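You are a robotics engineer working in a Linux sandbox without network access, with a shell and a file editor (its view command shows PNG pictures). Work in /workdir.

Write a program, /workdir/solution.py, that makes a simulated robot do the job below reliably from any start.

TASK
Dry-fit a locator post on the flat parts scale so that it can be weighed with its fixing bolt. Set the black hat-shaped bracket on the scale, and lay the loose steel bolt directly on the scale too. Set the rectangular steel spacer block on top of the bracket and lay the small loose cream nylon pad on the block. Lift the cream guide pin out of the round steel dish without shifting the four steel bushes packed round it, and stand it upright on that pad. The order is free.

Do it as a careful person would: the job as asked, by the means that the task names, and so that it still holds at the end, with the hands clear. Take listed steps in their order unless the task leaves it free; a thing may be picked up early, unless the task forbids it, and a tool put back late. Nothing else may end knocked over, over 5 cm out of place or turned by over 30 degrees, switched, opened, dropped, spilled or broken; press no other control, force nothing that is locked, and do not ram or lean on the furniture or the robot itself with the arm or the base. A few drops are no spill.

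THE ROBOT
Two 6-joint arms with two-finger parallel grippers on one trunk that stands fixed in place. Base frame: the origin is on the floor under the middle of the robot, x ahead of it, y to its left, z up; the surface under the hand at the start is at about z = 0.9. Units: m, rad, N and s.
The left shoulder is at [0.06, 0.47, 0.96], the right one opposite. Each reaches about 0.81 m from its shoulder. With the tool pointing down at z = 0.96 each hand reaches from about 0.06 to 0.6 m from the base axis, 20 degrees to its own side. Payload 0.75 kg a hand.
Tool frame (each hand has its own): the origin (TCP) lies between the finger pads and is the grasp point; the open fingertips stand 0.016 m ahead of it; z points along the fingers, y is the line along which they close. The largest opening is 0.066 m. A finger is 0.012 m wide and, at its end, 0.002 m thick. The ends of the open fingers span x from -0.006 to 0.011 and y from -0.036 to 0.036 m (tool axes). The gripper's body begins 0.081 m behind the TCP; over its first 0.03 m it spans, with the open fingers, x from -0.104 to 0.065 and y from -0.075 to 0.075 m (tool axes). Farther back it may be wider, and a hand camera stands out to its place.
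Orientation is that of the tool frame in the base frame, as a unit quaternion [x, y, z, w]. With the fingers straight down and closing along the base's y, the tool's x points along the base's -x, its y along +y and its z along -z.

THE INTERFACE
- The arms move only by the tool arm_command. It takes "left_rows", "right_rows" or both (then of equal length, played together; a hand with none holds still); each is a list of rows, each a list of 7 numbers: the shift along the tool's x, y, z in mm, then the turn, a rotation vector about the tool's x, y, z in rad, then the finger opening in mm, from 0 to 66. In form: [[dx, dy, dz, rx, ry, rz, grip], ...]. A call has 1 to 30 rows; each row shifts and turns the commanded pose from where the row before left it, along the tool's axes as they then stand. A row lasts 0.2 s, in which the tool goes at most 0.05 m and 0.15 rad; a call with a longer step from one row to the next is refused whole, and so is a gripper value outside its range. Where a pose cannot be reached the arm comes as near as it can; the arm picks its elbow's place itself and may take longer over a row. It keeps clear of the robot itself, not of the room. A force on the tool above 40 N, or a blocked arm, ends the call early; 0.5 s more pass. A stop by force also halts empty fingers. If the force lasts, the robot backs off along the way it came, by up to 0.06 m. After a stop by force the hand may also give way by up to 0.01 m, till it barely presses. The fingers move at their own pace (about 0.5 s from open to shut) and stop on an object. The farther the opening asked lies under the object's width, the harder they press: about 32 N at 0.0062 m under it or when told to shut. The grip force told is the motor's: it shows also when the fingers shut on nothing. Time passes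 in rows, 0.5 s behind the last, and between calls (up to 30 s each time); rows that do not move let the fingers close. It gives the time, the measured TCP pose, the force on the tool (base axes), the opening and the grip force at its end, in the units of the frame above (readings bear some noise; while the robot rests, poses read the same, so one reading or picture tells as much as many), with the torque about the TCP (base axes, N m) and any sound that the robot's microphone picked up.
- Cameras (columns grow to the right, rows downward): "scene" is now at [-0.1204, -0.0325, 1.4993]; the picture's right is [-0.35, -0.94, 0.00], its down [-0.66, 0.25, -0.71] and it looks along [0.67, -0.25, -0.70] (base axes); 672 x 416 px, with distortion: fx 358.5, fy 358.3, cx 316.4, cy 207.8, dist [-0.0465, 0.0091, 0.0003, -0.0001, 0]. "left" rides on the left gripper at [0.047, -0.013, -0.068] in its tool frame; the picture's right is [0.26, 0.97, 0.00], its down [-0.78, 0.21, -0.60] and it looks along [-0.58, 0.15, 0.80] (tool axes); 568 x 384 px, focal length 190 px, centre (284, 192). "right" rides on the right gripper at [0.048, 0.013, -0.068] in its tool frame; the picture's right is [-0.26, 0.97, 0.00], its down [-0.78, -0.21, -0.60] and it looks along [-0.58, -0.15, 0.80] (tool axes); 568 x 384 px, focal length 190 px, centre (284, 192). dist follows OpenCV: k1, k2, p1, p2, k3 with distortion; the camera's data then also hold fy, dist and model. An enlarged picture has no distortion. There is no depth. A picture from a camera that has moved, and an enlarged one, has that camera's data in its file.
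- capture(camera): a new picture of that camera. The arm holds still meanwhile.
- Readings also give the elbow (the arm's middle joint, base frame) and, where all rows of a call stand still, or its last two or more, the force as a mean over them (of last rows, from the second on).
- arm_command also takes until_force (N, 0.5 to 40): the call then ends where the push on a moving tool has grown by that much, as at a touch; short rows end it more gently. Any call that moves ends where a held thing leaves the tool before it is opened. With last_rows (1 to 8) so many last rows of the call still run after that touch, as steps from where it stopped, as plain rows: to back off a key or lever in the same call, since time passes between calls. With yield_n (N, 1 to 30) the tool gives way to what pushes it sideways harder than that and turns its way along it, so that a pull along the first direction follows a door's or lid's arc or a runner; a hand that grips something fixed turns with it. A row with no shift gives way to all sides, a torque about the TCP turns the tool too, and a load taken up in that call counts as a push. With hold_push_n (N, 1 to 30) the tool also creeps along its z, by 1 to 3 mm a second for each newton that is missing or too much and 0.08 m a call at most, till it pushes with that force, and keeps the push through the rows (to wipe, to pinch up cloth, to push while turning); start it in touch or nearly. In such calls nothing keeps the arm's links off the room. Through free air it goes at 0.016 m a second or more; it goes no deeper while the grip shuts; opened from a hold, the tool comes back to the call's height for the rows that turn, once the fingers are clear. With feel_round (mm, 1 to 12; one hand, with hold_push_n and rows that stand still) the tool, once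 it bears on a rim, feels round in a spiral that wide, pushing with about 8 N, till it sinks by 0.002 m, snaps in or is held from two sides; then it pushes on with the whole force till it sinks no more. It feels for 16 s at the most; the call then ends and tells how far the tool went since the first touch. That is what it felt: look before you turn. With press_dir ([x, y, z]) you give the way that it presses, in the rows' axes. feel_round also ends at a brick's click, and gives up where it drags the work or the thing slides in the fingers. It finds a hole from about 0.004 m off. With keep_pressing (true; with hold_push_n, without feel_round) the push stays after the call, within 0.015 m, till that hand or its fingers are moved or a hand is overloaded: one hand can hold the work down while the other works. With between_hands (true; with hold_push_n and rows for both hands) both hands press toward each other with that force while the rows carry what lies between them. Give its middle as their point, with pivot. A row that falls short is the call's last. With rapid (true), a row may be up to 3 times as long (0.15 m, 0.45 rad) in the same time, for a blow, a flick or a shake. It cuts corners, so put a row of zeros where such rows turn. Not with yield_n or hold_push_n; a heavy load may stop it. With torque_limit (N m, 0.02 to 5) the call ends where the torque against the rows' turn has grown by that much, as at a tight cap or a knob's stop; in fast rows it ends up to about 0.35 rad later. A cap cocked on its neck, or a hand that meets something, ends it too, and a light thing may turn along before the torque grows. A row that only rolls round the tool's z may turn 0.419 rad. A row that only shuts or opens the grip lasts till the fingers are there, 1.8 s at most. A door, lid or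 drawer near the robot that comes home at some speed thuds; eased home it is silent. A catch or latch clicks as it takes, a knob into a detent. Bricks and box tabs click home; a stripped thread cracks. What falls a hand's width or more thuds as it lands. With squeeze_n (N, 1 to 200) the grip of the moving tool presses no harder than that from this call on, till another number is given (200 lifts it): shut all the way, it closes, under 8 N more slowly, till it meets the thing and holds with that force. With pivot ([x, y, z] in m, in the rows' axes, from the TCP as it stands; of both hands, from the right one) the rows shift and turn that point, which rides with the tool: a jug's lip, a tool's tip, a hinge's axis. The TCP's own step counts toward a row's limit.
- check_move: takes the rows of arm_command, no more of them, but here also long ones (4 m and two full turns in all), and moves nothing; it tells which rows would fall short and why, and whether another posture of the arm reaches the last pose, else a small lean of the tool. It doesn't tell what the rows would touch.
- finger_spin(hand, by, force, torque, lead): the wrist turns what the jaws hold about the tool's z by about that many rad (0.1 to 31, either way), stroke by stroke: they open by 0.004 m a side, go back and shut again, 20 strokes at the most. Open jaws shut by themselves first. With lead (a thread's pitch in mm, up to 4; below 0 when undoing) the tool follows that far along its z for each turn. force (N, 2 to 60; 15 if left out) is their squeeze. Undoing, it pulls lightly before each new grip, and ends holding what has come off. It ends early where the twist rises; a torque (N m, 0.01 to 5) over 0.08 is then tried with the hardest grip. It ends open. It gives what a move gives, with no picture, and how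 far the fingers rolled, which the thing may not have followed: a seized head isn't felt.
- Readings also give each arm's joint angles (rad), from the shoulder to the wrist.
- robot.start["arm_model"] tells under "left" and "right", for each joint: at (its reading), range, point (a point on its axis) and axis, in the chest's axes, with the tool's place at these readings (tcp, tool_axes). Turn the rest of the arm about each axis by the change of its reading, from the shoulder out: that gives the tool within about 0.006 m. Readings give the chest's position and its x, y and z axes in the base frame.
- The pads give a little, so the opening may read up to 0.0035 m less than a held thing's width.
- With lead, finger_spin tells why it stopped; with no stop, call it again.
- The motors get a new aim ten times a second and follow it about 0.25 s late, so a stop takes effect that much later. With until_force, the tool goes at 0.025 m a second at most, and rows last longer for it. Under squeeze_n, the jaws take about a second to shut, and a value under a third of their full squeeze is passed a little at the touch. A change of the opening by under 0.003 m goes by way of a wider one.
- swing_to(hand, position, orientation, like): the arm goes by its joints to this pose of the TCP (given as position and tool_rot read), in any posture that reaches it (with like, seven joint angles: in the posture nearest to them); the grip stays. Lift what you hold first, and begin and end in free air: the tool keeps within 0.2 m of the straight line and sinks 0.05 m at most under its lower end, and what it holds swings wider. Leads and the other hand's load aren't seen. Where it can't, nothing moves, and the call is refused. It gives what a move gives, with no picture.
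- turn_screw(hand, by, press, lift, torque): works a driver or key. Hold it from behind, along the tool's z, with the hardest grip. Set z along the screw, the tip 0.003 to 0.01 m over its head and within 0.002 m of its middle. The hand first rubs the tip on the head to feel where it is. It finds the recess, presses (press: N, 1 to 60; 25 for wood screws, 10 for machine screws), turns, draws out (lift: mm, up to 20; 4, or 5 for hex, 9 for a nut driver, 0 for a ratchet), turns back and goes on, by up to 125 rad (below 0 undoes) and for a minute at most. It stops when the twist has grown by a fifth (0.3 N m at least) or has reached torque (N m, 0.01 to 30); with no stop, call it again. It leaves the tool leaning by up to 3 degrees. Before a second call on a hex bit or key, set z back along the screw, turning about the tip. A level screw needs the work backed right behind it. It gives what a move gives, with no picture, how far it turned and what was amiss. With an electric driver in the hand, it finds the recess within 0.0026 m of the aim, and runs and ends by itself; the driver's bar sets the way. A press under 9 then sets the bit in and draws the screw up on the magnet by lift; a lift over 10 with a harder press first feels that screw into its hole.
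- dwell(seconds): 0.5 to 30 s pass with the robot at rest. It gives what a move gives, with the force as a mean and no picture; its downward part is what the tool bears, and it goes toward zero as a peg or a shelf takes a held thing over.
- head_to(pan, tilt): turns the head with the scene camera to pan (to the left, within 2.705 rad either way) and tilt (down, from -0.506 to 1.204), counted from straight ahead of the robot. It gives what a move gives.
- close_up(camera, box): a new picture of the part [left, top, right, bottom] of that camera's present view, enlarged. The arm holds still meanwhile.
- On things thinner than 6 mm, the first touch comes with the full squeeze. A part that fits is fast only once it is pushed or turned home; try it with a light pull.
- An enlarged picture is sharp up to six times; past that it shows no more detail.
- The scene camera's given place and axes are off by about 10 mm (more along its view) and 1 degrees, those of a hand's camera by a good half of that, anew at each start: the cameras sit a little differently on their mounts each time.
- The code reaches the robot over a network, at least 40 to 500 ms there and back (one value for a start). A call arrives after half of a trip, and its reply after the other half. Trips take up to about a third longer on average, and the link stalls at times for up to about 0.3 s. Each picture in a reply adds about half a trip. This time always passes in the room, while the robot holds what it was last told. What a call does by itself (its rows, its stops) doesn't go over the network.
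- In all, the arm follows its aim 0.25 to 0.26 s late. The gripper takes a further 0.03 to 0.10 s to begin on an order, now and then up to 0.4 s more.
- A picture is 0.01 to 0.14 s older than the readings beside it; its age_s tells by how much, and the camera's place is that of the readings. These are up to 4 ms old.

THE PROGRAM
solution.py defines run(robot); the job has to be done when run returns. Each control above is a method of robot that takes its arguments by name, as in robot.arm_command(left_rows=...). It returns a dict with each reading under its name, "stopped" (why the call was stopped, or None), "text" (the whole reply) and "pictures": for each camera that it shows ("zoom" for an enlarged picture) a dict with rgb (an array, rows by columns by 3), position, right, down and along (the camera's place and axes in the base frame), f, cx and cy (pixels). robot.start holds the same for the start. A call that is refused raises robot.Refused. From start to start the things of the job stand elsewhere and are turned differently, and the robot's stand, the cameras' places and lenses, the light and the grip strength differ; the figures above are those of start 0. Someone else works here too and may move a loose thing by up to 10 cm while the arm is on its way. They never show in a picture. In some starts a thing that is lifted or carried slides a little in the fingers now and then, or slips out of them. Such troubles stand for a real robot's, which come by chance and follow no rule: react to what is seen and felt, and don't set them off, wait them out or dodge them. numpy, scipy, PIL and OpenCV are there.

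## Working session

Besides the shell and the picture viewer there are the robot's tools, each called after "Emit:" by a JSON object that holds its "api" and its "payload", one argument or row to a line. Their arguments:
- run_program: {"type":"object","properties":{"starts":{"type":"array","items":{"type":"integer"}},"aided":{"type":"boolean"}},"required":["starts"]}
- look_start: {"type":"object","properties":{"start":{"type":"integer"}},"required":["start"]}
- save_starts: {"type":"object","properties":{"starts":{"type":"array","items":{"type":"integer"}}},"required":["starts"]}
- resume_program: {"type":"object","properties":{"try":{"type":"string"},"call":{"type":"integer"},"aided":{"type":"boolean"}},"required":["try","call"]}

Start 0 reads:
t: 0.0
left_position: [0.289, 0.0317, 1.1052]
left_tool_rot: [0.0, 1.0, 0.006, -0.003]
left_ft_force: [-0.7, 1.0, 0.1]
left_ft_torque: [0.0, -0.02, 0.01]
left_opening: 0.0659
left_finger_force: 0.0
left_joint angles: [1.089, 0.721, 0.0, 0.293, 0.0, 2.142, 1.089]
left_elbow: [0.1719, 0.2551, 1.1458]
right_position: [0.3249, -0.2635, 1.1077]
right_tool_rot: [-0.002, 1.0, -0.003, -0.003]
right_ft_force: [0.5, -1.1, 0.6]
right_ft_torque: [-0.03, 0.1, 0.02]
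right_opening: 0.0659
right_finger_force: 0.1
right_joint angles: [0.663, -0.063, 0.0, 1.485, 0.0, 1.728, 0.658]
right_elbow: [0.092, -0.445, 1.263]
chest position: [-0.0, 0.0, 0.9601]
chest axes: [[1.0, 0.0, 0.0], [0.0, 1.0, 0.0], [0.0, 0.0, 1.0]]
head pan, tilt: [-0.36, 0.775]
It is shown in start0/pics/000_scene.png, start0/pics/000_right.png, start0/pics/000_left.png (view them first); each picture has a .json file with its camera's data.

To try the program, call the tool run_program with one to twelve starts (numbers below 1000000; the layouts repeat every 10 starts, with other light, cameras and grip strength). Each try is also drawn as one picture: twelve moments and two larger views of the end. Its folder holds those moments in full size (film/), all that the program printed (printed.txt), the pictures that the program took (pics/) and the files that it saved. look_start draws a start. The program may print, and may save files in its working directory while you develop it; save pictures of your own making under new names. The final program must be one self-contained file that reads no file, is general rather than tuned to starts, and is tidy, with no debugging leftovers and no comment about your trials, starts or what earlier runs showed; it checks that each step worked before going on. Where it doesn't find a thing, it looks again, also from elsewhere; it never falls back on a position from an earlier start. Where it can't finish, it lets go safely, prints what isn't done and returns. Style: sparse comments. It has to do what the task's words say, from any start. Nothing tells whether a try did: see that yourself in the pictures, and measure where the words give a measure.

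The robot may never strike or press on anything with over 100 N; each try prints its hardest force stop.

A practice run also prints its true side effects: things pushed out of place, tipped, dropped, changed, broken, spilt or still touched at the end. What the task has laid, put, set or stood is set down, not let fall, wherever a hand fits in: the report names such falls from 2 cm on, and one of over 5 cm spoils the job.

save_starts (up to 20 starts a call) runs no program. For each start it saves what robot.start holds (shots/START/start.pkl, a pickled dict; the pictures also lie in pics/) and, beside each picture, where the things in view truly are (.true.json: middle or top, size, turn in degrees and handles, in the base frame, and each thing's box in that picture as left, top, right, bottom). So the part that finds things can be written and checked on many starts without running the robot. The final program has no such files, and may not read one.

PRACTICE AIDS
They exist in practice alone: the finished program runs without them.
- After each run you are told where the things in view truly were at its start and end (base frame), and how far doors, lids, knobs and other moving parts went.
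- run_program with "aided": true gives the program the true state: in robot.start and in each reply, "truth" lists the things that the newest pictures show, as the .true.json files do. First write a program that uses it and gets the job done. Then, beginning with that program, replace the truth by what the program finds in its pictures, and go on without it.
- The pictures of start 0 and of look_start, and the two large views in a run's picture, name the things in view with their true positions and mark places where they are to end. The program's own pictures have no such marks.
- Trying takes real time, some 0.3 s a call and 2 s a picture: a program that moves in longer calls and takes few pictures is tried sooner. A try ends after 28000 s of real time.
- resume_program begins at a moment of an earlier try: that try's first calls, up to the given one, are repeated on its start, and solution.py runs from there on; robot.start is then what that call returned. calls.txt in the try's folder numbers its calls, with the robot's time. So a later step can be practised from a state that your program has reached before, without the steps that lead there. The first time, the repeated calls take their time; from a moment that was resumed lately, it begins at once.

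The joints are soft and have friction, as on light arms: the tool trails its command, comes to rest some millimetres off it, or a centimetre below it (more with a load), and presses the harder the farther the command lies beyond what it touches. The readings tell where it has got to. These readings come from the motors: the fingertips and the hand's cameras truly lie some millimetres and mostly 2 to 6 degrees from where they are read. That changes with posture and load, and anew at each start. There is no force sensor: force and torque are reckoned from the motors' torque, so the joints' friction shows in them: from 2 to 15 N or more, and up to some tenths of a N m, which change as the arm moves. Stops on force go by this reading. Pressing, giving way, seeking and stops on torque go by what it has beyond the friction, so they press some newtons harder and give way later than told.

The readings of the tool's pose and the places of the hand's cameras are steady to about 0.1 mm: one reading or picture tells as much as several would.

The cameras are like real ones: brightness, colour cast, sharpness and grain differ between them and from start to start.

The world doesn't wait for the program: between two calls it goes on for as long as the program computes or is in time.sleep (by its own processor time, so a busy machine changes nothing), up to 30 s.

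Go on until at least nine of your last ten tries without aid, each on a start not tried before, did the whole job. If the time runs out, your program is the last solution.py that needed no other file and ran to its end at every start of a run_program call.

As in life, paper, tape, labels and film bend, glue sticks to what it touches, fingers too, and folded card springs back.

```bash
cd /workdir; ls -laR . | head -50; cat start0/pics/*.json; python3 -c "import cv2, scipy, numpy; print(cv2.__version__, scipy.__version__, numpy.__version__)"; nproc; free -g
```

```text
.:
total 16
drwxr-xr-x  4 agent agent 4096 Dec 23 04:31 .
drwxr-xr-x 22 root  root  4096 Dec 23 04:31 ..
drwxr-xr-x  2 agent agent 4096 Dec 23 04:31 pics
drwxr-xr-x  3 agent agent 4096 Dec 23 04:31 start0

./pics:
total 8
drwxr-xr-x 2 agent agent 4096 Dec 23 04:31 .
drwxr-xr-x 4 agent agent 4096 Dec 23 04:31 ..

./start0:
total 12
drwxr-xr-x 3 agent agent 4096 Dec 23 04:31 .
drwxr-xr-x 4 agent agent 4096 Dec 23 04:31 ..
drwxr-xr-x 2 agent agent 4096 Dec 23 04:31 pics

./start0/pics:
total 1036
drwxr-xr-x 2 agent agent   4096 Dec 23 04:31 .
drwxr-xr-x 3 agent agent   4096 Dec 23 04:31 ..
-rw-r--r-- 1 agent agent    195 Jan  1  1970 000_left.json
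-rw-r--r-- 1 agent agent 297301 Jan  1  1970 000_left.png
-rw-r--r-- 1 agent agent    199 Jan  1  1970 000_right.json
-rw-r--r-- 1 agent agent 288606 Jan  1  1970 000_right.png
-rw-r--r-- 1 agent agent    275 Jan  1  1970 000_scene.json
-rw-r--r-- 1 agent agent 449464 Jan  1  1970 000_scene.png
{"position": [0.2409, 0.0182, 1.1725], "right": [-0.255, 0.9669, 0.013], "down": [0.7784, 0.1972, 0.596], "along": [0.5737, 0.1621, -0.8029], "f": 190.2, "cx": 284.0, "cy": 192.0, "age_s": 0.041}{"position": [0.278, -0.2507, 1.1757], "right": [0.254, 0.9672, -0.0051], "down": [0.7783, -0.2013, 0.5948], "along": [0.5742, -0.1551, -0.8039], "f": 190.2, "cx": 284.0, "cy": 192.0, "age_s": 0.051}{"position": [-0.1204, -0.0325, 1.4993], "right": [-0.3515, -0.9362, 0.0], "down": [-0.6554, 0.246, -0.7141], "along": [0.6686, -0.251, -0.7], "f": 358.5, "cx": 316.4, "cy": 207.8, "fy": 358.3, "dist": [-0.0465, 0.0091, 0.0003, -0.0001, 0], "model": "radial", "age_s": 0.035}4.12.0 1.16.1 2.3.5
2
               total        used        free      shared  buff/cache   available
Mem:               3           0           3           0           0           3
Swap:              0           0           0
```

View /workdir/start0/pics/000_scene.png

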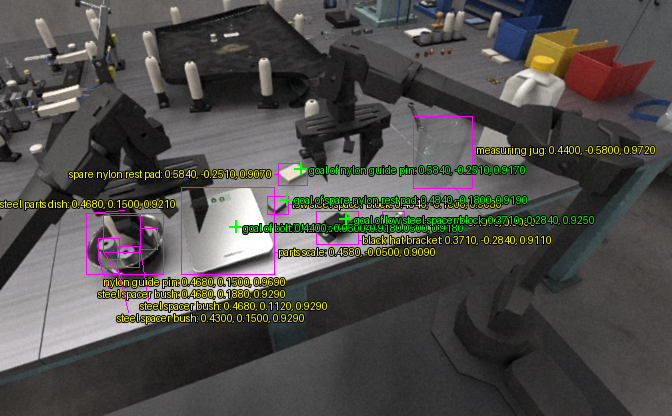

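View /workdir/start0/pics/000_right.png

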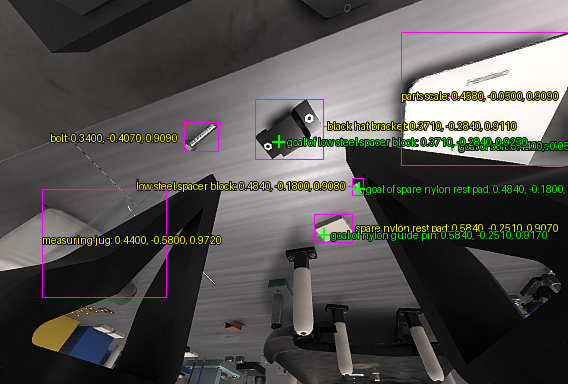

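View /workdir/start0/pics/000_left.png

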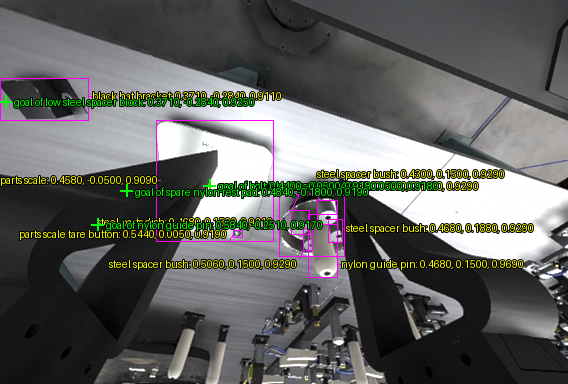

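Emit:
{"api": "save_starts", "payload": {
  "starts": [0,1,2,3,4,5,6,7,8,9,10,11,12,13,14,15,16,17,18,19]
}}

```text
shots/0: start.pkl, pics/000_scene.true.json, pics/000_right.true.json, pics/000_left.true.json
shots/1: start.pkl, pics/000_scene.true.json, pics/000_right.true.json, pics/000_left.true.json
shots/2: start.pkl, pics/000_scene.true.json, pics/000_right.true.json, pics/000_left.true.json
shots/3: start.pkl, pics/000_scene.true.json, pics/000_right.true.json, pics/000_left.true.json
shots/4: start.pkl, pics/000_scene.true.json, pics/000_right.true.json, pics/000_left.true.json
shots/5: start.pkl, pics/000_scene.true.json, pics/000_right.true.json, pics/000_left.true.json
shots/6: start.pkl, pics/000_scene.true.json, pics/000_right.true.json, pics/000_left.true.json
shots/7: start.pkl, pics/000_scene.true.json, pics/000_right.true.json, pics/000_left.true.json
shots/8: start.pkl, pics/000_scene.true.json, pics/000_right.true.json, pics/000_left.true.json
shots/9: start.pkl, pics/000_scene.true.json, pics/000_right.true.json, pics/000_left.true.json
shots/10: start.pkl, pics/000_scene.true.json, pics/000_right.true.json, pics/000_left.true.json
shots/11: start.pkl, pics/000_scene.true.json, pics/000_right.true.json, pics/000_left.true.json
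shots/12: start.pkl, pics/000_scene.true.json, pics/000_right.true.json, pics/000_left.true.json
shots/13: start.pkl, pics/000_scene.true.json, pics/000_right.true.json, pics/000_left.true.json
shots/14: start.pkl, pics/000_scene.true.json, pics/000_right.true.json, pics/000_left.true.json
shots/15: start.pkl, pics/000_scene.true.json, pics/000_right.true.json, pics/000_left.true.json
shots/16: start.pkl, pics/000_scene.true.json, pics/000_right.true.json, pics/000_left.true.json
shots/17: start.pkl, pics/000_scene.true.json, pics/000_right.true.json, pics/000_left.true.json
shots/18: start.pkl, pics/000_scene.true.json, pics/000_right.true.json, pics/000_left.true.json
shots/19: start.pkl, pics/000_scene.true.json, pics/000_right.true.json, pics/000_left.true.json
```

```bash
cd /workdir; ls -R shots/0; cat shots/0/pics/000_scene.true.json; echo; python3 -c "
import pickle
d=pickle.load(open('shots/0/start.pkl','rb'))
for k,v in d.items():
    if k=='pictures':
        for c,p in v.items(): print(c,{a:(b.shape if hasattr(b,'shape') and b.ndim>1 else b) for a,b in p.items()})
    else: print(k,repr(v))
"
```

```text
shots/0:
pics
start.pkl

shots/0/pics:
000_left.json
000_left.png
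000_left.true.json
000_right.json
000_right.png
000_right.true.json
000_scene.json
000_scene.png
000_scene.true.json
{"time_s": 0.0, "things": [{"name": "black hat bracket", "centre": [0.371, -0.284, 0.911], "size": [0.09, 0.044, 0.022], "yaw": 108.0, "tilt": 0, "foot_top_z": [0.9, 0.922], "box": [316, 211, 358, 244]}, {"name": "parts scale pan", "top": [0.44, -0.05, 0.918], "size": [0.146, 0.14], "yaw": 90.0}, {"name": "bolt", "centre": [0.34, -0.407, 0.909], "size": [0.058, 0.02, 0.017], "yaw": 107.0, "tilt": 0, "foot_top_z": [0.9, 0.917], "box": [382, 211, 404, 229]}, {"name": "low steel spacer block", "centre": [0.484, -0.18, 0.908], "size": [0.04, 0.03, 0.016], "yaw": 117.0, "tilt": 0, "foot_top_z": [0.9, 0.916], "box": [267, 196, 288, 214]}, {"name": "spare nylon rest pad", "centre": [0.584, -0.251, 0.907], "size": [0.046, 0.06, 0.014], "yaw": -162.0, "tilt": 0, "foot_top_z": [0.9, 0.914], "box": [278, 163, 307, 185]}, {"name": "nylon guide pin", "centre": [0.468, 0.15, 0.969], "size": [0.036, 0.036, 0.11], "yaw": 90.0, "tilt": 0, "foot_top_z": [0.914, 1.024], "box": [103, 215, 140, 252]}, {"name": "steel spacer bush", "centre": [0.468, 0.188, 0.929], "size": [0.032, 0.032, 0.03], "yaw": 90.0, "tilt": 0, "foot_top_z": [0.914, 0.944], "box": [98, 238, 119, 259]}, {"name": "steel spacer bush", "centre": [0.468, 0.112, 0.929], "size": [0.032, 0.032, 0.03], "yaw": 90.0, "tilt": 0, "foot_top_z": [0.914, 0.944], "box": [140, 228, 157, 249]}, {"name": "steel spacer bush", "centre": [0.43, 0.15, 0.929], "size": [0.032, 0.032, 0.03], "yaw": 90.0, "tilt": 0, "foot_top_z": [0.914, 0.944], "box": [117, 246, 139, 267]}, {"name": "steel spacer bush", "centre": [0.506, 0.15, 0.929], "size": [0.032, 0.032, 0.03], "yaw": 90.0, "tilt": 0, "foot_top_z": [0.914, 0.944]}, {"name": "parts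 scale", "centre": [0.458, -0.05, 0.909], "size": [0.17, 0.22, 0.018], "yaw": 90.0, "tilt": 0, "foot_top_z": [0.9, 0.918], "box": [181, 187, 274, 274]}, {"name": "steel parts dish", "centre": [0.468, 0.15, 0.921], "size": [0.15, 0.146, 0.042], "yaw": 90.0, "tilt": 0, "foot_top_z": [0.9, 0.942], "box": [86, 213, 163, 274]}, {"name": "parts scale tare button", "centre": [0.544, 0.005, 0.919], "handles": [[0.544, 0.005, 0.921]], "moves": "slides", "axis": [0.0, 0.0, -1.0], "now": -0.0, "shut_open": [0.0, 0.002]}, {"name": "measuring jug", "centre": [0.44, -0.58, 0.972], "size": [0.173, 0.12, 0.145], "yaw": 120.0, "tilt": 0, "foot_top_z": [0.9, 1.045], "handles": [[0.4, -0.51, 0.98]], "box": [413, 116, 472, 188]}]}
stopped None
text 't: 0.0\nleft_position: [0.289, 0.0317, 1.1052]\nleft_tool_rot: [0.0, 1.0, 0.006, -0.003]\nleft_ft_force: [-0.7, 1.0, 0.1]\nleft_ft_torque: [0.0, -0.02, 0.01]\nleft_opening: 0.0659\nleft_finger_force: 0.0\nleft_joint angles: [1.089, 0.721, 0.0, 0.293, 0.0, 2.142, 1.089]\nleft_elbow: [0.1719, 0.2551, 1.1458]\nright_position: [0.3249, -0.2635, 1.1077]\nright_tool_rot: [-0.002, 1.0, -0.003, -0.003]\nright_ft_force: [0.5, -1.1, 0.6]\nright_ft_torque: [-0.03, 0.1, 0.02]\nright_opening: 0.0659\nright_finger_force: 0.1\nright_joint angles: [0.663, -0.063, 0.0, 1.485, 0.0, 1.728, 0.658]\nright_elbow: [0.092, -0.445, 1.263]\nchest position: [-0.0, 0.0, 0.9601]\nchest axes: [[1.0, 0.0, 0.0], [0.0, 1.0, 0.0], [0.0, 0.0, 1.0]]\nhead pan, tilt: [-0.36, 0.775]'
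t 0.0
left_position [0.289, 0.0317, 1.1052]
left_tool_rot [0.0, 1.0, 0.006, -0.003]
left_ft_force [-0.7, 1.0, 0.1]
left_ft_torque [0.0, -0.02, 0.01]
left_opening 0.0659
left_finger_force 0.0
left_joint angles [1.089, 0.721, 0.0, 0.293, 0.0, 2.142, 1.089]
left_elbow [0.1719, 0.2551, 1.1458]
right_position [0.3249, -0.2635, 1.1077]
right_tool_rot [-0.002, 1.0, -0.003, -0.003]
right_ft_force [0.5, -1.1, 0.6]
right_ft_torque [-0.03, 0.1, 0.02]
right_opening 0.0659
right_finger_force 0.1
right_joint angles [0.663, -0.063, 0.0, 1.485, 0.0, 1.728, 0.658]
right_elbow [0.092, -0.445, 1.263]
chest position [-0.0, 0.0, 0.9601]
chest axes [[1.0, 0.0, 0.0], [0.0, 1.0, 0.0], [0.0, 0.0, 1.0]]
head pan, tilt [-0.36, 0.775]
scene {'position': array([-0.1204, -0.0325,  1.4993]), 'right': array([-0.3515, -0.9362,  0.    ]), 'down': array([-0.6554,  0.246 , -0.7141]), 'along': array([ 0.6686, -0.251 , -0.7   ]), 'f': 358.5, 'cx': 316.4, 'cy': 207.8, 'fy': 358.3, 'dist': array([-0.0465,  0.0091,  0.0003, -0.0001,  0.    ]), 'model': 'radial', 'age_s': 0.035, 'rgb': (416, 672, 3)}
right {'position': array([ 0.278 , -0.2507,  1.1757]), 'right': array([ 0.254 ,  0.9672, -0.0051]), 'down': array([ 0.7783, -0.2013,  0.5948]), 'along': array([ 0.5742, -0.1551, -0.8039]), 'f': 190.2, 'cx': 284.0, 'cy': 192.0, 'age_s': 0.051, 'rgb': (384, 568, 3)}
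left {'position': array([0.2409, 0.0182, 1.1725]), 'right': array([-0.255 ,  0.9669,  0.013 ]), 'down': array([0.7784, 0.1972, 0.596 ]), 'along': array([ 0.5737,  0.1621, -0.8029]), 'f': 190.2, 'cx': 284.0, 'cy': 192.0, 'age_s': 0.041, 'rgb': (384, 568, 3)}
arm_model {'left': {'at': [1.08961, 0.71995, 0.0, 0.29356, 0.00035, 2.14152, 1.08874], 'range': [[-3.05433, 3.05433], [-1.81514, 1.22173], [0.0, 0.0], [0.03491, 3.10669], [-3.05433, 3.05433], [-1.8326, 2.19911], [-3.05433, 3.05433]], 'point': [[0.06, 0.47, -0.0481], [0.06, 0.47, 0.0], [0.06, 0.47, 0.0], [0.1723, 0.255, 0.1863], [0.2509, 0.1045, 0.2921], [0.2901, 0.0293, 0.3449], [0.2895, 0.0305, 0.2402]], 'axis': [[0.0, 0.0, -1.0], [0.8864, 0.4629, 0.0], [0.0, 0.0, 0.0], [0.8864, 0.4629, 0.0], [-0.3928, 0.7523, -0.5289], [0.8865, 0.4627, -0.0003], [0.0065, -0.0118, 0.9999]], 'slides': [False, False, False, False, False, False, False], 'tcp': [0.2889, 0.0316, 0.1452], 'tool_axes': [[-1.0, 0.0003, 0.0057], [0.0003, 0.9999, 0.0118], [-0.0057, 0.0118, -0.9999]]}, 'right': {'at': [0.66235, -0.06301, 0.0, 1.48545, -0.00052, 1.72718, 0.65851], 'range': [[-3.05433, 3.05433], [-1.81514, 1.22173], [0.0, 0.0], [0.03491, 3.10669], [-3.05433, 3.05433], [-1.8326, 2.19911], [-3.05433, 3.05433]], 'point': [[0.06, -0.47, -0.048], [0.06, -0.47, 0.0], [0.06, -0.47, 0.0], [0.092, -0.4451, 0.3032], [0.2479, -0.3234, 0.3327], [0.3259, -0.2626, 0.3475], [0.3253, -0.2631, 0.2428]], 'axis': [[0.0, 0.0, 1.0], [-0.615, 0.7885, 0.0], [0.0, 0.0, 0.0], [-0.615, 0.7885, 0.0], [0.7798, 0.6083, 0.1478], [-0.615, 0.7886, -0.0005], [-0.0059, -0.0053, -1.0]], 'slides': [False, False, False, False, False, False, False], 'tcp': [0.3248, -0.2636, 0.1478], 'tool_axes': [[-1.0, -0.003, 0.0052], [-0.003, 1.0, -0.0053], [-0.0051, -0.0053, -1.0]]}}
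```

View /workdir/shots/0/pics/000_scene.png

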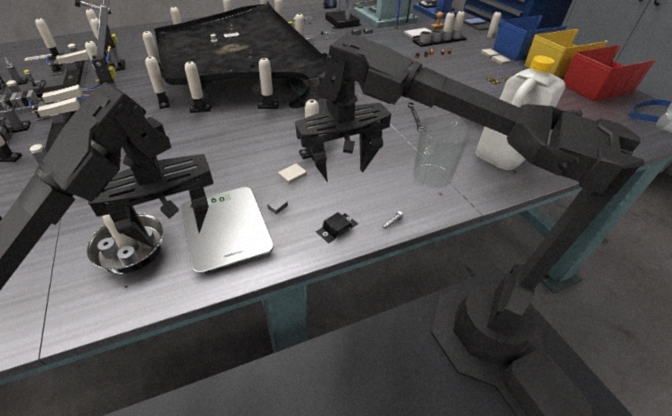

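```bash
cd /workdir; mkdir -p view; python3 -c "
import json,pickle,cv2,numpy as np
for s in range(20):
    th={}
    for c in ['scene','left','right']:
        for t in json.load(open(f'shots/{s}/pics/000_{c}.true.json'))['things']:
            th[(t['name'],tuple(t.get('centre',t.get('top'))))]=t
    d=pickle.load(open(f'shots/{s}/start.pkl','rb'))
    print('---',s,d['left_position'],d['right_position'],d['head pan, tilt'],d['pictures']['scene']['position'],d['pictures']['scene']['f'],d['pictures']['left']['f'],d['chest position'])
    if s<11:
      for k,t in sorted(th.items()):
        print('   ',k[0],k[1],t.get('size'),t.get('yaw'),t.get('tilt'))
ims=[cv2.imread(f'shots/{s}/pics/000_scene.png') for s in range(12)]
print([i.shape for i in ims])
ims=[cv2.resize(i,(672,416)) for i in ims]
cv2.imwrite('view/a.png',np.vstack([np.hstack(ims[i:i+2]) for i in (0,2,4)]))
cv2.imwrite('view/b.png',np.vstack([np.hstack(ims[i:i+2]) for i in (6,8,10)]))
"
```

```text
--- 0 [0.289, 0.0317, 1.1052] [0.3249, -0.2635, 1.1077] [-0.36, 0.775] [-0.1204 -0.0325  1.4993] 358.5 190.2 [-0.0, 0.0, 0.9601]
    black hat bracket (0.371, -0.284, 0.911) [0.09, 0.044, 0.022] 108.0 0
    bolt (0.34, -0.407, 0.909) [0.058, 0.02, 0.017] 107.0 0
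    low steel spacer block (0.484, -0.18, 0.908) [0.04, 0.03, 0.016] 117.0 0
    measuring jug (0.44, -0.58, 0.972) [0.173, 0.12, 0.145] 120.0 0
    nylon guide pin (0.468, 0.15, 0.969) [0.036, 0.036, 0.11] 90.0 0
    parts scale (0.458, -0.05, 0.909) [0.17, 0.22, 0.018] 90.0 0
    parts scale pan (0.44, -0.05, 0.918) [0.146, 0.14] 90.0 None
    parts scale tare button (0.544, 0.005, 0.919) None None None
    spare nylon rest pad (0.584, -0.251, 0.907) [0.046, 0.06, 0.014] -162.0 0
    steel parts dish (0.468, 0.15, 0.921) [0.15, 0.146, 0.042] 90.0 0
    steel spacer bush (0.43, 0.15, 0.929) [0.032, 0.032, 0.03] 90.0 0
    steel spacer bush (0.468, 0.112, 0.929) [0.032, 0.032, 0.03] 90.0 0
    steel spacer bush (0.468, 0.188, 0.929) [0.032, 0.032, 0.03] 90.0 0
    steel spacer bush (0.506, 0.15, 0.929) [0.032, 0.032, 0.03] 90.0 0
--- 1 [0.2815, 0.0725, 1.1058] [0.3014, -0.1858, 1.1074] [-0.267, 0.668] [-0.1124 -0.0258  1.5096] 350.4 190.2 [0.0001, 0.0, 0.96]
    black hat bracket (0.47, -0.282, 0.911) [0.09, 0.044, 0.022] -33.0 0
    bolt (0.383, -0.127, 0.909) [0.058, 0.02, 0.017] 150.0 0
    low steel spacer block (0.366, -0.19, 0.908) [0.04, 0.03, 0.016] -129.0 0
    measuring jug (0.49, -0.53, 0.972) [0.173, 0.12, 0.145] 120.0 0
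    nylon guide pin (0.515, 0.2, 0.969) [0.036, 0.036, 0.11] 90.0 0
    parts scale (0.505, 0.0, 0.909) [0.17, 0.22, 0.018] 90.0 0
    parts scale pan (0.487, 0.0, 0.918) [0.146, 0.14] 90.0 None
    parts scale tare button (0.591, 0.055, 0.919) None None None
    spare nylon rest pad (0.704, -0.167, 0.907) [0.046, 0.06, 0.014] 166.0 0
    steel parts dish (0.515, 0.2, 0.921) [0.15, 0.146, 0.042] 90.0 0
    steel spacer bush (0.477, 0.2, 0.929) [0.032, 0.032, 0.03] 90.0 0
    steel spacer bush (0.515, 0.162, 0.929) [0.032, 0.032, 0.03] 90.0 0
    steel spacer bush (0.515, 0.238, 0.929) [0.032, 0.032, 0.03] 90.0 0
    steel spacer bush (0.553, 0.2, 0.929) [0.032, 0.032, 0.03] 90.0 0
--- 2 [0.3966, 0.4706, 1.1038] [0.2957, -0.3313, 1.1075] [-0.298, 0.614] [-0.1111 -0.0295  1.5148] 324.3 190.2 [-0.0001, -0.0001, 0.9601]
    black hat bracket (0.453, -0.41, 0.911) [0.09, 0.044, 0.022] -179.0 0
    bolt (0.312, -0.256, 0.909) [0.058, 0.02, 0.017] -89.0 0
    low steel spacer block (0.396, -0.21, 0.908) [0.04, 0.03, 0.016] -120.0 0
    measuring jug (0.44, -0.58, 0.972) [0.173, 0.12, 0.145] 120.0 0
    nylon guide pin (0.412, 0.15, 0.969) [0.036, 0.036, 0.11] 90.0 0
    parts scale (0.402, -0.05, 0.909) [0.17, 0.22, 0.018] 90.0 0
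    parts scale pan (0.384, -0.05, 0.918) [0.146, 0.14] 90.0 None
    parts scale tare button (0.488, 0.005, 0.919) None None None
    spare nylon rest pad (0.534, -0.285, 0.907) [0.046, 0.06, 0.014] 110.0 0
    steel parts dish (0.412, 0.15, 0.921) [0.15, 0.146, 0.042] 90.0 0
    steel spacer bush (0.374, 0.15, 0.929) [0.032, 0.032, 0.03] 90.0 0
    steel spacer bush (0.412, 0.112, 0.929) [0.032, 0.032, 0.03] 90.0 0
    steel spacer bush (0.412, 0.188, 0.929) [0.032, 0.032, 0.03] 90.0 0
    steel spacer bush (0.45, 0.15, 0.929) [0.032, 0.032, 0.03] 90.0 0
--- 3 [0.3003, 0.4699, 1.1501] [0.2954, -0.3593, 1.1537] [-0.157, 0.686] [-0.1111 -0.0152  1.5077] 310.4 190.2 [0.0001, 0.0001, 0.96]
    black hat bracket (0.551, -0.357, 0.911) [0.09, 0.044, 0.022] -1.0 0
    bolt (0.346, -0.339, 0.909) [0.058, 0.02, 0.017] -104.0 0
    low steel spacer block (0.49, -0.253, 0.908) [0.04, 0.03, 0.016] 166.0 0
    measuring jug (0.44, -0.53, 0.972) [0.173, 0.12, 0.145] 120.0 0
    nylon guide pin (0.52, 0.085, 0.969) [0.036, 0.036, 0.11] 90.0 0
    parts scale (0.51, -0.115, 0.909) [0.17, 0.22, 0.018] 90.0 0
    parts scale pan (0.492, -0.115, 0.918) [0.146, 0.14] 90.0 None
    spare nylon rest pad (0.611, -0.266, 0.907) [0.046, 0.06, 0.014] 167.0 0
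    steel spacer bush (0.482, 0.085, 0.929) [0.032, 0.032, 0.03] 90.0 0
    steel spacer bush (0.52, 0.047, 0.929) [0.032, 0.032, 0.03] 90.0 0
    steel spacer bush (0.52, 0.123, 0.929) [0.032, 0.032, 0.03] 90.0 0
--- 4 [0.3968, 0.4703, 1.1028] [0.3229, -0.2663, 1.1075] [0.023, 0.949] [-0.1255  0.0018  1.4841] 349.5 190.2 [0.0001, 0.0001, 0.9599]
    black hat bracket (0.545, -0.284, 0.911) [0.09, 0.044, 0.022] -129.0 0
    bolt (0.315, -0.381, 0.909) [0.058, 0.02, 0.017] 112.0 0
    low steel spacer block (0.396, -0.254, 0.908) [0.04, 0.03, 0.016] -86.0 0
    measuring jug (0.44, -0.58, 0.972) [0.173, 0.12, 0.145] 120.0 0
    nylon guide pin (0.449, 0.15, 0.969) [0.036, 0.036, 0.11] 90.0 0
    parts scale (0.439, -0.05, 0.909) [0.17, 0.22, 0.018] 90.0 0
    parts scale pan (0.421, -0.05, 0.918) [0.146, 0.14] 90.0 None
    parts scale tare button (0.525, 0.005, 0.919) None None None
    spare nylon rest pad (0.546, -0.185, 0.907) [0.046, 0.06, 0.014] -179.0 0
    steel parts dish (0.449, 0.15, 0.921) [0.15, 0.146, 0.042] 90.0 0
    steel spacer bush (0.411, 0.15, 0.929) [0.032, 0.032, 0.03] 90.0 0
    steel spacer bush (0.449, 0.112, 0.929) [0.032, 0.032, 0.03] 90.0 0
    steel spacer bush (0.449, 0.188, 0.929) [0.032, 0.032, 0.03] 90.0 0
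    steel spacer bush (0.487, 0.15, 0.929) [0.032, 0.032, 0.03] 90.0 0
--- 5 [0.3002, 0.4702, 1.1576] [0.279, -0.3648, 1.1821] [-0.356, 0.572] [-0.1115 -0.0354  1.5191] 285.3 190.2 [-0.0001, -0.0, 0.9599]
    black hat bracket (0.556, -0.382, 0.911) [0.09, 0.044, 0.022] 134.0 0
    bolt (0.386, -0.403, 0.909) [0.058, 0.02, 0.017] 66.0 0
    low steel spacer block (0.479, -0.289, 0.908) [0.04, 0.03, 0.016] 83.0 0
    measuring jug (0.44, -0.58, 0.972) [0.173, 0.12, 0.145] 120.0 0
    nylon guide pin (0.52, 0.101, 0.969) [0.036, 0.036, 0.11] 90.0 0
    parts scale (0.51, -0.099, 0.909) [0.17, 0.22, 0.018] 90.0 0
    parts scale pan (0.492, -0.099, 0.918) [0.146, 0.14] 90.0 None
    spare nylon rest pad (0.565, -0.279, 0.907) [0.046, 0.06, 0.014] 130.0 0
    steel spacer bush (0.482, 0.101, 0.929) [0.032, 0.032, 0.03] 90.0 0
    steel spacer bush (0.52, 0.063, 0.929) [0.032, 0.032, 0.03] 90.0 0
    steel spacer bush (0.52, 0.139, 0.929) [0.032, 0.032, 0.03] 90.0 0
    steel spacer bush (0.558, 0.101, 0.929) [0.032, 0.032, 0.03] 90.0 0
--- 6 [0.3004, 0.4704, 1.1577] [0.2882, -0.3038, 1.1889] [-0.276, 0.559] [-0.1085 -0.028   1.5205] 290.5 190.2 [0.0, 0.0002, 0.9601]
    black hat bracket (0.485, -0.346, 0.911) [0.09, 0.044, 0.022] 31.0 0
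    bolt (0.396, -0.374, 0.909) [0.058, 0.02, 0.017] -103.0 0
    low steel spacer block (0.346, -0.19, 0.908) [0.04, 0.03, 0.016] -131.0 0
    measuring jug (0.44, -0.58, 0.972) [0.173, 0.12, 0.145] 120.0 0
    nylon guide pin (0.52, 0.109, 0.969) [0.036, 0.036, 0.11] 90.0 0
    parts scale (0.51, -0.091, 0.909) [0.17, 0.22, 0.018] 90.0 0
    parts scale pan (0.492, -0.091, 0.918) [0.146, 0.14] 90.0 None
    spare nylon rest pad (0.71, -0.234, 0.907) [0.046, 0.06, 0.014] -178.0 0
    steel spacer bush (0.482, 0.109, 0.929) [0.032, 0.032, 0.03] 90.0 0
    steel spacer bush (0.52, 0.071, 0.929) [0.032, 0.032, 0.03] 90.0 0
    steel spacer bush (0.52, 0.147, 0.929) [0.032, 0.032, 0.03] 90.0 0
    steel spacer bush (0.558, 0.109, 0.929) [0.032, 0.032, 0.03] 90.0 0
--- 7 [0.2865, 0.0475, 1.1051] [0.271, -0.2282, 1.1403] [-0.372, 0.689] [-0.1166 -0.0351  1.5074] 342.3 190.2 [-0.0001, 0.0001, 0.9599]
    black hat bracket (0.469, -0.323, 0.911) [0.09, 0.044, 0.022] 96.0 0
    bolt (0.372, -0.365, 0.909) [0.058, 0.02, 0.017] -147.0 0
    low steel spacer block (0.534, -0.209, 0.908) [0.04, 0.03, 0.016] 10.0 0
    measuring jug (0.44, -0.58, 0.972) [0.173, 0.12, 0.145] 120.0 0
    nylon guide pin (0.451, 0.15, 0.969) [0.036, 0.036, 0.11] 90.0 0
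    parts scale (0.441, -0.05, 0.909) [0.17, 0.22, 0.018] 90.0 0
    parts scale pan (0.423, -0.05, 0.918) [0.146, 0.14] 90.0 None
    parts scale tare button (0.527, 0.005, 0.919) None None None
    spare nylon rest pad (0.617, -0.204, 0.907) [0.046, 0.06, 0.014] 133.0 0
    steel parts dish (0.451, 0.15, 0.921) [0.15, 0.146, 0.042] 90.0 0
    steel spacer bush (0.413, 0.15, 0.929) [0.032, 0.032, 0.03] 90.0 0
    steel spacer bush (0.451, 0.112, 0.929) [0.032, 0.032, 0.03] 90.0 0
    steel spacer bush (0.451, 0.188, 0.929) [0.032, 0.032, 0.03] 90.0 0
    steel spacer bush (0.489, 0.15, 0.929) [0.032, 0.032, 0.03] 90.0 0
--- 8 [0.3001, 0.4701, 1.1404] [0.2803, -0.2174, 1.1429] [0.065, 0.764] [-0.114   0.0059  1.5003] 385.9 190.2 [0.0, 0.0001, 0.96]
    black hat bracket (0.5, -0.203, 0.911) [0.09, 0.044, 0.022] 107.0 0
    bolt (0.317, -0.327, 0.909) [0.058, 0.02, 0.017] 26.0 0
    low steel spacer block (0.45, -0.344, 0.908) [0.04, 0.03, 0.016] -16.0 0
    measuring jug (0.44, -0.58, 0.972) [0.173, 0.12, 0.145] 120.0 0
    nylon guide pin (0.483, 0.15, 0.969) [0.036, 0.036, 0.11] 90.0 0
    parts scale (0.473, -0.05, 0.909) [0.17, 0.22, 0.018] 90.0 0
    parts scale pan (0.455, -0.05, 0.918) [0.146, 0.14] 90.0 None
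    parts scale tare button (0.559, 0.005, 0.919) None None None
    spare nylon rest pad (0.631, -0.252, 0.907) [0.046, 0.06, 0.014] -20.0 0
    steel parts dish (0.483, 0.15, 0.921) [0.15, 0.146, 0.042] 90.0 0
    steel spacer bush (0.445, 0.15, 0.929) [0.032, 0.032, 0.03] 90.0 0
    steel spacer bush (0.483, 0.112, 0.929) [0.032, 0.032, 0.03] 90.0 0
    steel spacer bush (0.483, 0.188, 0.929) [0.032, 0.032, 0.03] 90.0 0
    steel spacer bush (0.521, 0.15, 0.929) [0.032, 0.032, 0.03] 90.0 0
--- 9 [0.3966, 0.4693, 1.1041] [0.3245, -0.3049, 1.1075] [-0.363, 0.74] [-0.1187 -0.0335  1.5026] 333.6 190.2 [-0.0001, -0.0001, 0.9601]
    black hat bracket (0.534, -0.399, 0.911) [0.09, 0.044, 0.022] 88.0 0
    bolt (0.306, -0.385, 0.909) [0.058, 0.02, 0.017] -138.0 0
    low steel spacer block (0.338, -0.261, 0.908) [0.04, 0.03, 0.016] -89.0 0
    measuring jug (0.44, -0.58, 0.972) [0.173, 0.12, 0.145] 120.0 0
    nylon guide pin (0.465, 0.15, 0.969) [0.036, 0.036, 0.11] 90.0 0
    parts scale (0.455, -0.05, 0.909) [0.17, 0.22, 0.018] 90.0 0
    parts scale pan (0.437, -0.05, 0.918) [0.146, 0.14] 90.0 None
    parts scale tare button (0.541, 0.005, 0.919) None None None
    spare nylon rest pad (0.547, -0.24, 0.907) [0.046, 0.06, 0.014] -169.0 0
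    steel parts dish (0.465, 0.15, 0.921) [0.15, 0.146, 0.042] 90.0 0
    steel spacer bush (0.427, 0.15, 0.929) [0.032, 0.032, 0.03] 90.0 0
    steel spacer bush (0.465, 0.112, 0.929) [0.032, 0.032, 0.03] 90.0 0
    steel spacer bush (0.465, 0.188, 0.929) [0.032, 0.032, 0.03] 90.0 0
    steel spacer bush (0.503, 0.15, 0.929) [0.032, 0.032, 0.03] 90.0 0
--- 10 [0.2999, 0.4702, 1.1493] [0.269, -0.3205, 1.1522] [-0.176, 0.661] [-0.1103 -0.0173  1.5102] 306.9 190.2 [-0.0, -0.0, 0.96]
    black hat bracket (0.371, -0.284, 0.911) [0.09, 0.044, 0.022] 108.0 0
    bolt (0.34, -0.407, 0.909) [0.058, 0.02, 0.017] 107.0 0
    low steel spacer block (0.484, -0.18, 0.908) [0.04, 0.03, 0.016] 117.0 0
    measuring jug (0.44, -0.58, 0.972) [0.173, 0.12, 0.145] 120.0 0
    nylon guide pin (0.468, 0.15, 0.969) [0.036, 0.036, 0.11] 90.0 0
    parts scale (0.458, -0.05, 0.909) [0.17, 0.22, 0.018] 90.0 0
    parts scale pan (0.44, -0.05, 0.918) [0.146, 0.14] 90.0 None
    spare nylon rest pad (0.584, -0.251, 0.907) [0.046, 0.06, 0.014] -162.0 0
    steel parts dish (0.468, 0.15, 0.921) [0.15, 0.146, 0.042] 90.0 0
    steel spacer bush (0.43, 0.15, 0.929) [0.032, 0.032, 0.03] 90.0 0
    steel spacer bush (0.468, 0.112, 0.929) [0.032, 0.032, 0.03] 90.0 0
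    steel spacer bush (0.468, 0.188, 0.929) [0.032, 0.032, 0.03] 90.0 0
    steel spacer bush (0.506, 0.15, 0.929) [0.032, 0.032, 0.03] 90.0 0
--- 11 [0.2851, 0.056, 1.1055] [0.3026, -0.1845, 1.1297] [-0.211, 0.859] [-0.1213 -0.0183  1.4917] 353.5 190.2 [0.0, -0.0, 0.96]
--- 12 [0.2998, 0.4706, 1.1533] [0.3037, -0.3258, 1.1564] [0.044, 0.934] [-0.1245  0.0037  1.4853] 332.2 190.2 [-0.0001, 0.0001, 0.9599]
--- 13 [0.3967, 0.4699, 1.1026] [0.3048, -0.3749, 1.1073] [-0.185, 0.78] [-0.1163 -0.0169  1.4989] 359.4 190.2 [0.0002, -0.0, 0.9599]
--- 14 [0.3004, 0.4702, 1.1453] [0.3058, -0.286, 1.149] [-0.344, 0.892] [-0.1266 -0.0288  1.4889] 290.8 190.2 [-0.0, 0.0, 0.9602]
--- 15 [0.3001, 0.4703, 1.1576] [0.2728, -0.3179, 1.1762] [-0.056, 0.962] [-0.1265 -0.0045  1.4831] 301.2 190.2 [-0.0001, 0.0001, 0.9602]
--- 16 [0.3002, 0.4705, 1.1573] [0.3125, -0.2787, 1.1733] [-0.033, 0.656] [-0.1085 -0.0032  1.5108] 311.1 190.2 [0.0, 0.0001, 0.96]
--- 17 [0.3004, 0.4702, 1.1578] [0.2995, -0.2927, 1.1714] [-0.274, 0.892] [-0.1247 -0.0231  1.4889] 386.1 190.2 [-0.0001, 0.0, 0.9599]
--- 18 [0.3, 0.4703, 1.1457] [0.2985, -0.2937, 1.1485] [-0.312, 0.773] [-0.1189 -0.0285  1.4995] 382.5 190.2 [-0.0003, -0.0, 0.96]
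--- 19 [0.3962, 0.4695, 1.1031] [0.3925, -0.3517, 1.1072] [-0.319, 0.778] [-0.1193 -0.029   1.4989] 355.8 190.2 [0.0001, -0.0001, 0.96]
[(416, 672, 3), (416, 672, 3), (416, 672, 3), (416, 672, 3), (416, 672, 3), (416, 672, 3), (416, 672, 3), (416, 672, 3), (416, 672, 3), (416, 672, 3), (416, 672, 3), (416, 672, 3)]
```

View /workdir/view/a.png

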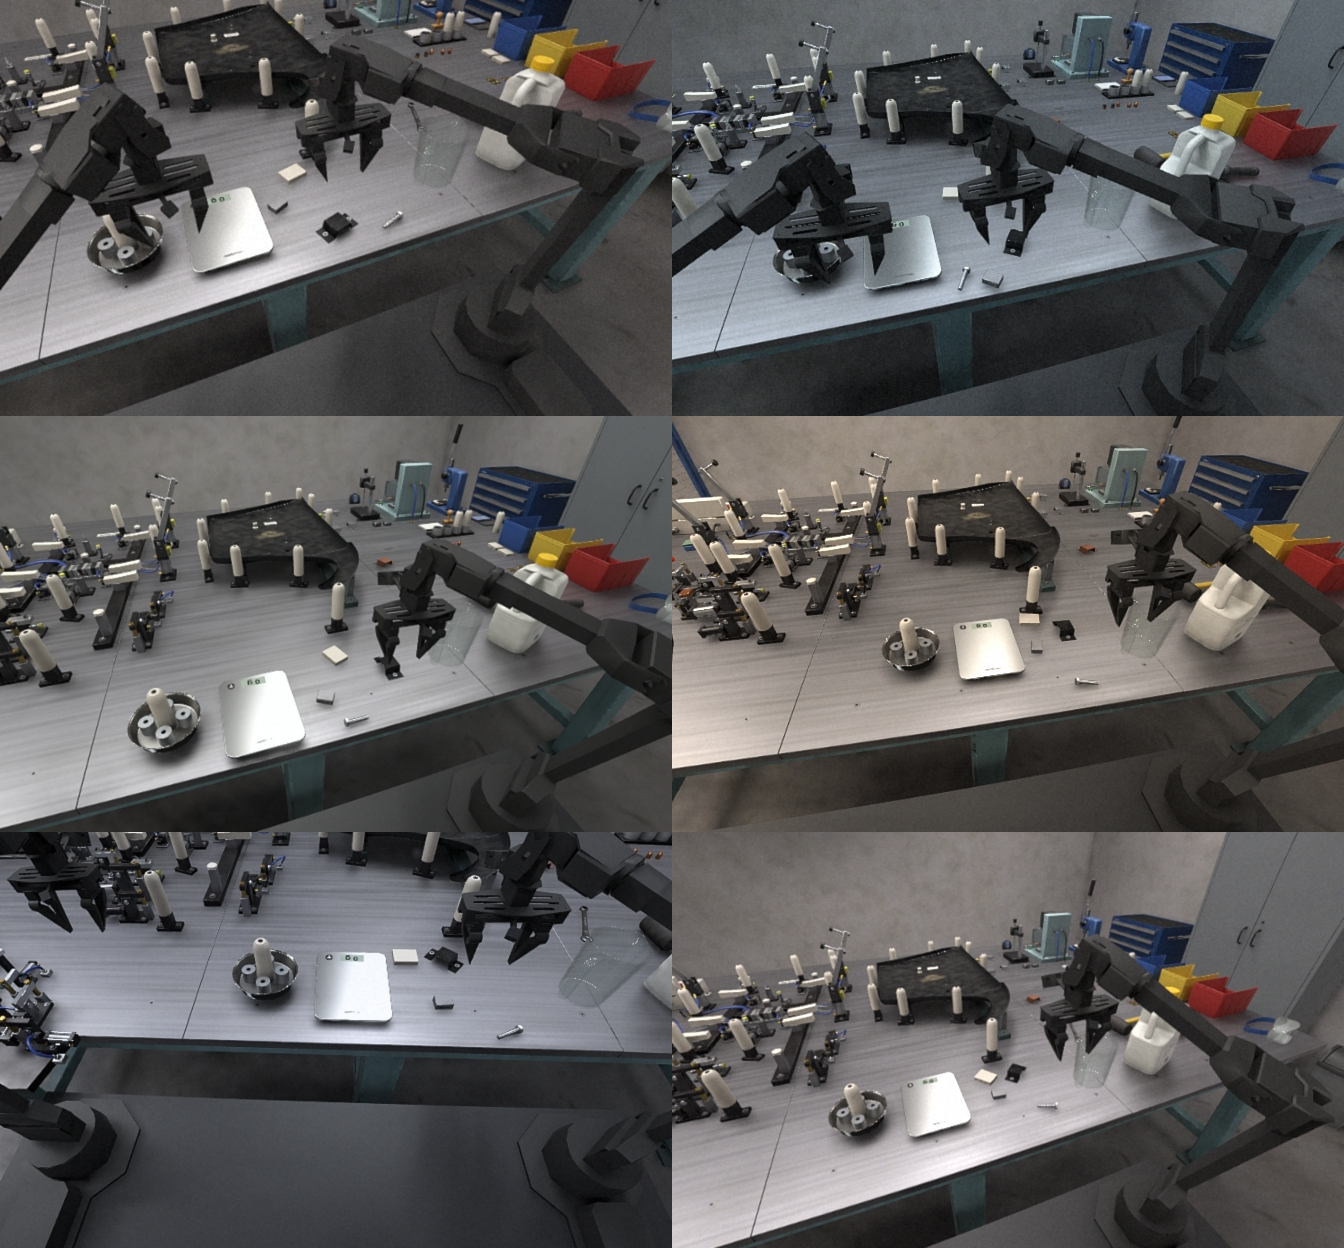

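View /workdir/view/b.png

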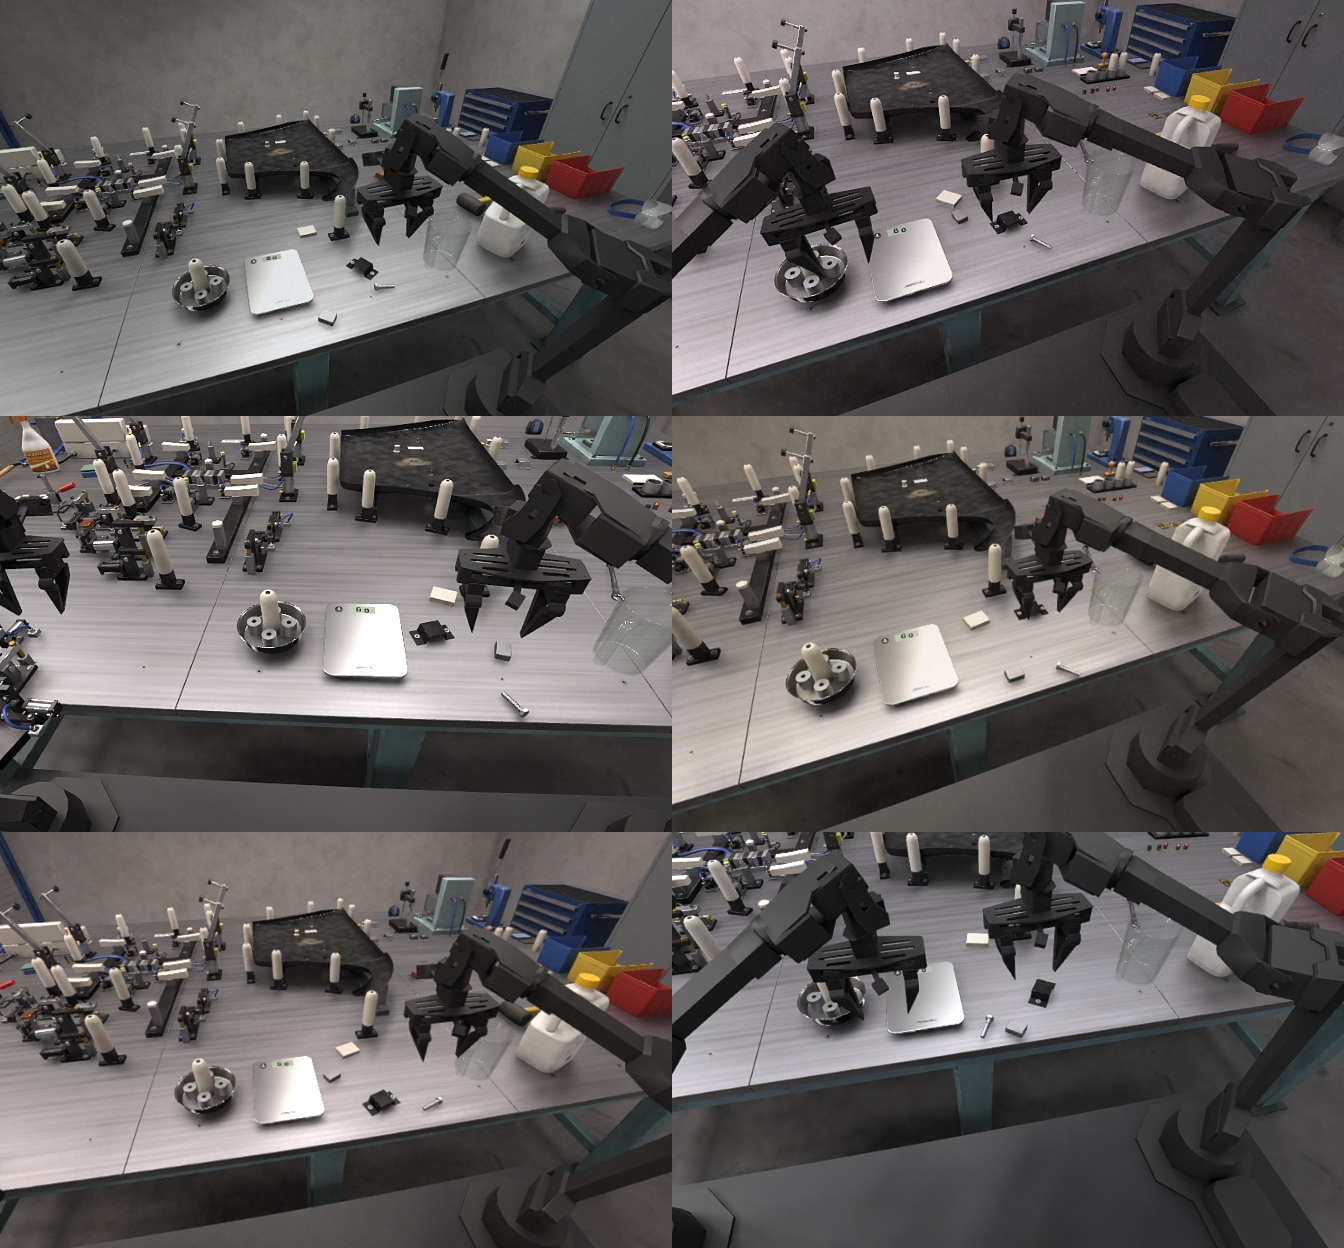

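```bash
cd /workdir; cat > solution.py <<'EOF'
import numpy as np, pickle
from scipy.spatial.transform import Rotation as Rot
def run(robot):
    s=robot.start
    print(s.keys()); print(s['truth'])
    log=[s]
    r=robot.head_to(pan=-0.2,tilt=0.8); log.append(r); print(r['text'], r['pictures'].keys())
    r=robot.capture(camera='scene'); log.append(r); print(r['text'])
    tr=r['truth']
    print(tr)
    things=tr if isinstance(tr,list) else tr['things']
    for t in things:
        if 'box' in t and t['name'] in ('black hat bracket','bolt','low steel spacer block','spare nylon rest pad','steel parts dish','parts scale'):
            b=t['box']; cx,cy=(b[0]+b[2])/2,(b[1]+b[3])/2
            w=max(56,(b[2]-b[0])*0.7,(b[3]-b[1])*1.1)
            r=robot.close_up(camera='scene',box=[int(cx-w),int(cy-w*.62),int(cx+w),int(cy+w*.62)]); log.append(r)
            p=r['pictures']['zoom']; print(t['name'],r['t'],{k:(v.shape if k=='rgb' else v) for k,v in p.items()})
    for rows in ([[0,0,0,0,0,0,66]],[[0,0,20,0,0,0,66]]*3,[[0,0,0,0,0,0,66]]*3,[[0,0,0,0,0,0,66]]*3,[[0,0,-20,0,0,0,66]]*3,[[-20,0,0,0,0,0,66]]*3,[[2,0,0,0,0,0,66]],[[2,0,0,0,0,0,66]],[[2,0,0,0,0,0,66]],[[2,0,0,0,0,0,66]],[[0,2,0,0,0,0,66]],[[0,2,0,0,0,0,66]],[[0,2,0,0,0,0,66]],[[0,0,-2,0,0,0,66]],[[0,0,-2,0,0,0,66]],[[0,0,-2,0,0,0,66]],[[0,0,0,0,0,0,0]]):
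        r=robot.arm_command(right_rows=rows); log.append(r)
        print(rows[0],len(rows),r['t'],r['right_position'],r['right_tool_rot'],r['right_ft_force'],r['right_joint angles'],r['right_opening'],r['stopped'],list(r['pictures']))
    print(r['text'])
    r=robot.capture(camera='right'); log.append(r)
    r=robot.check_move(right_rows=[[-400,0,0,0,0,0,0]]); print(r)
    pickle.dump(log,open('log.pkl','wb'))
EOF
```

```text
(no output)
```

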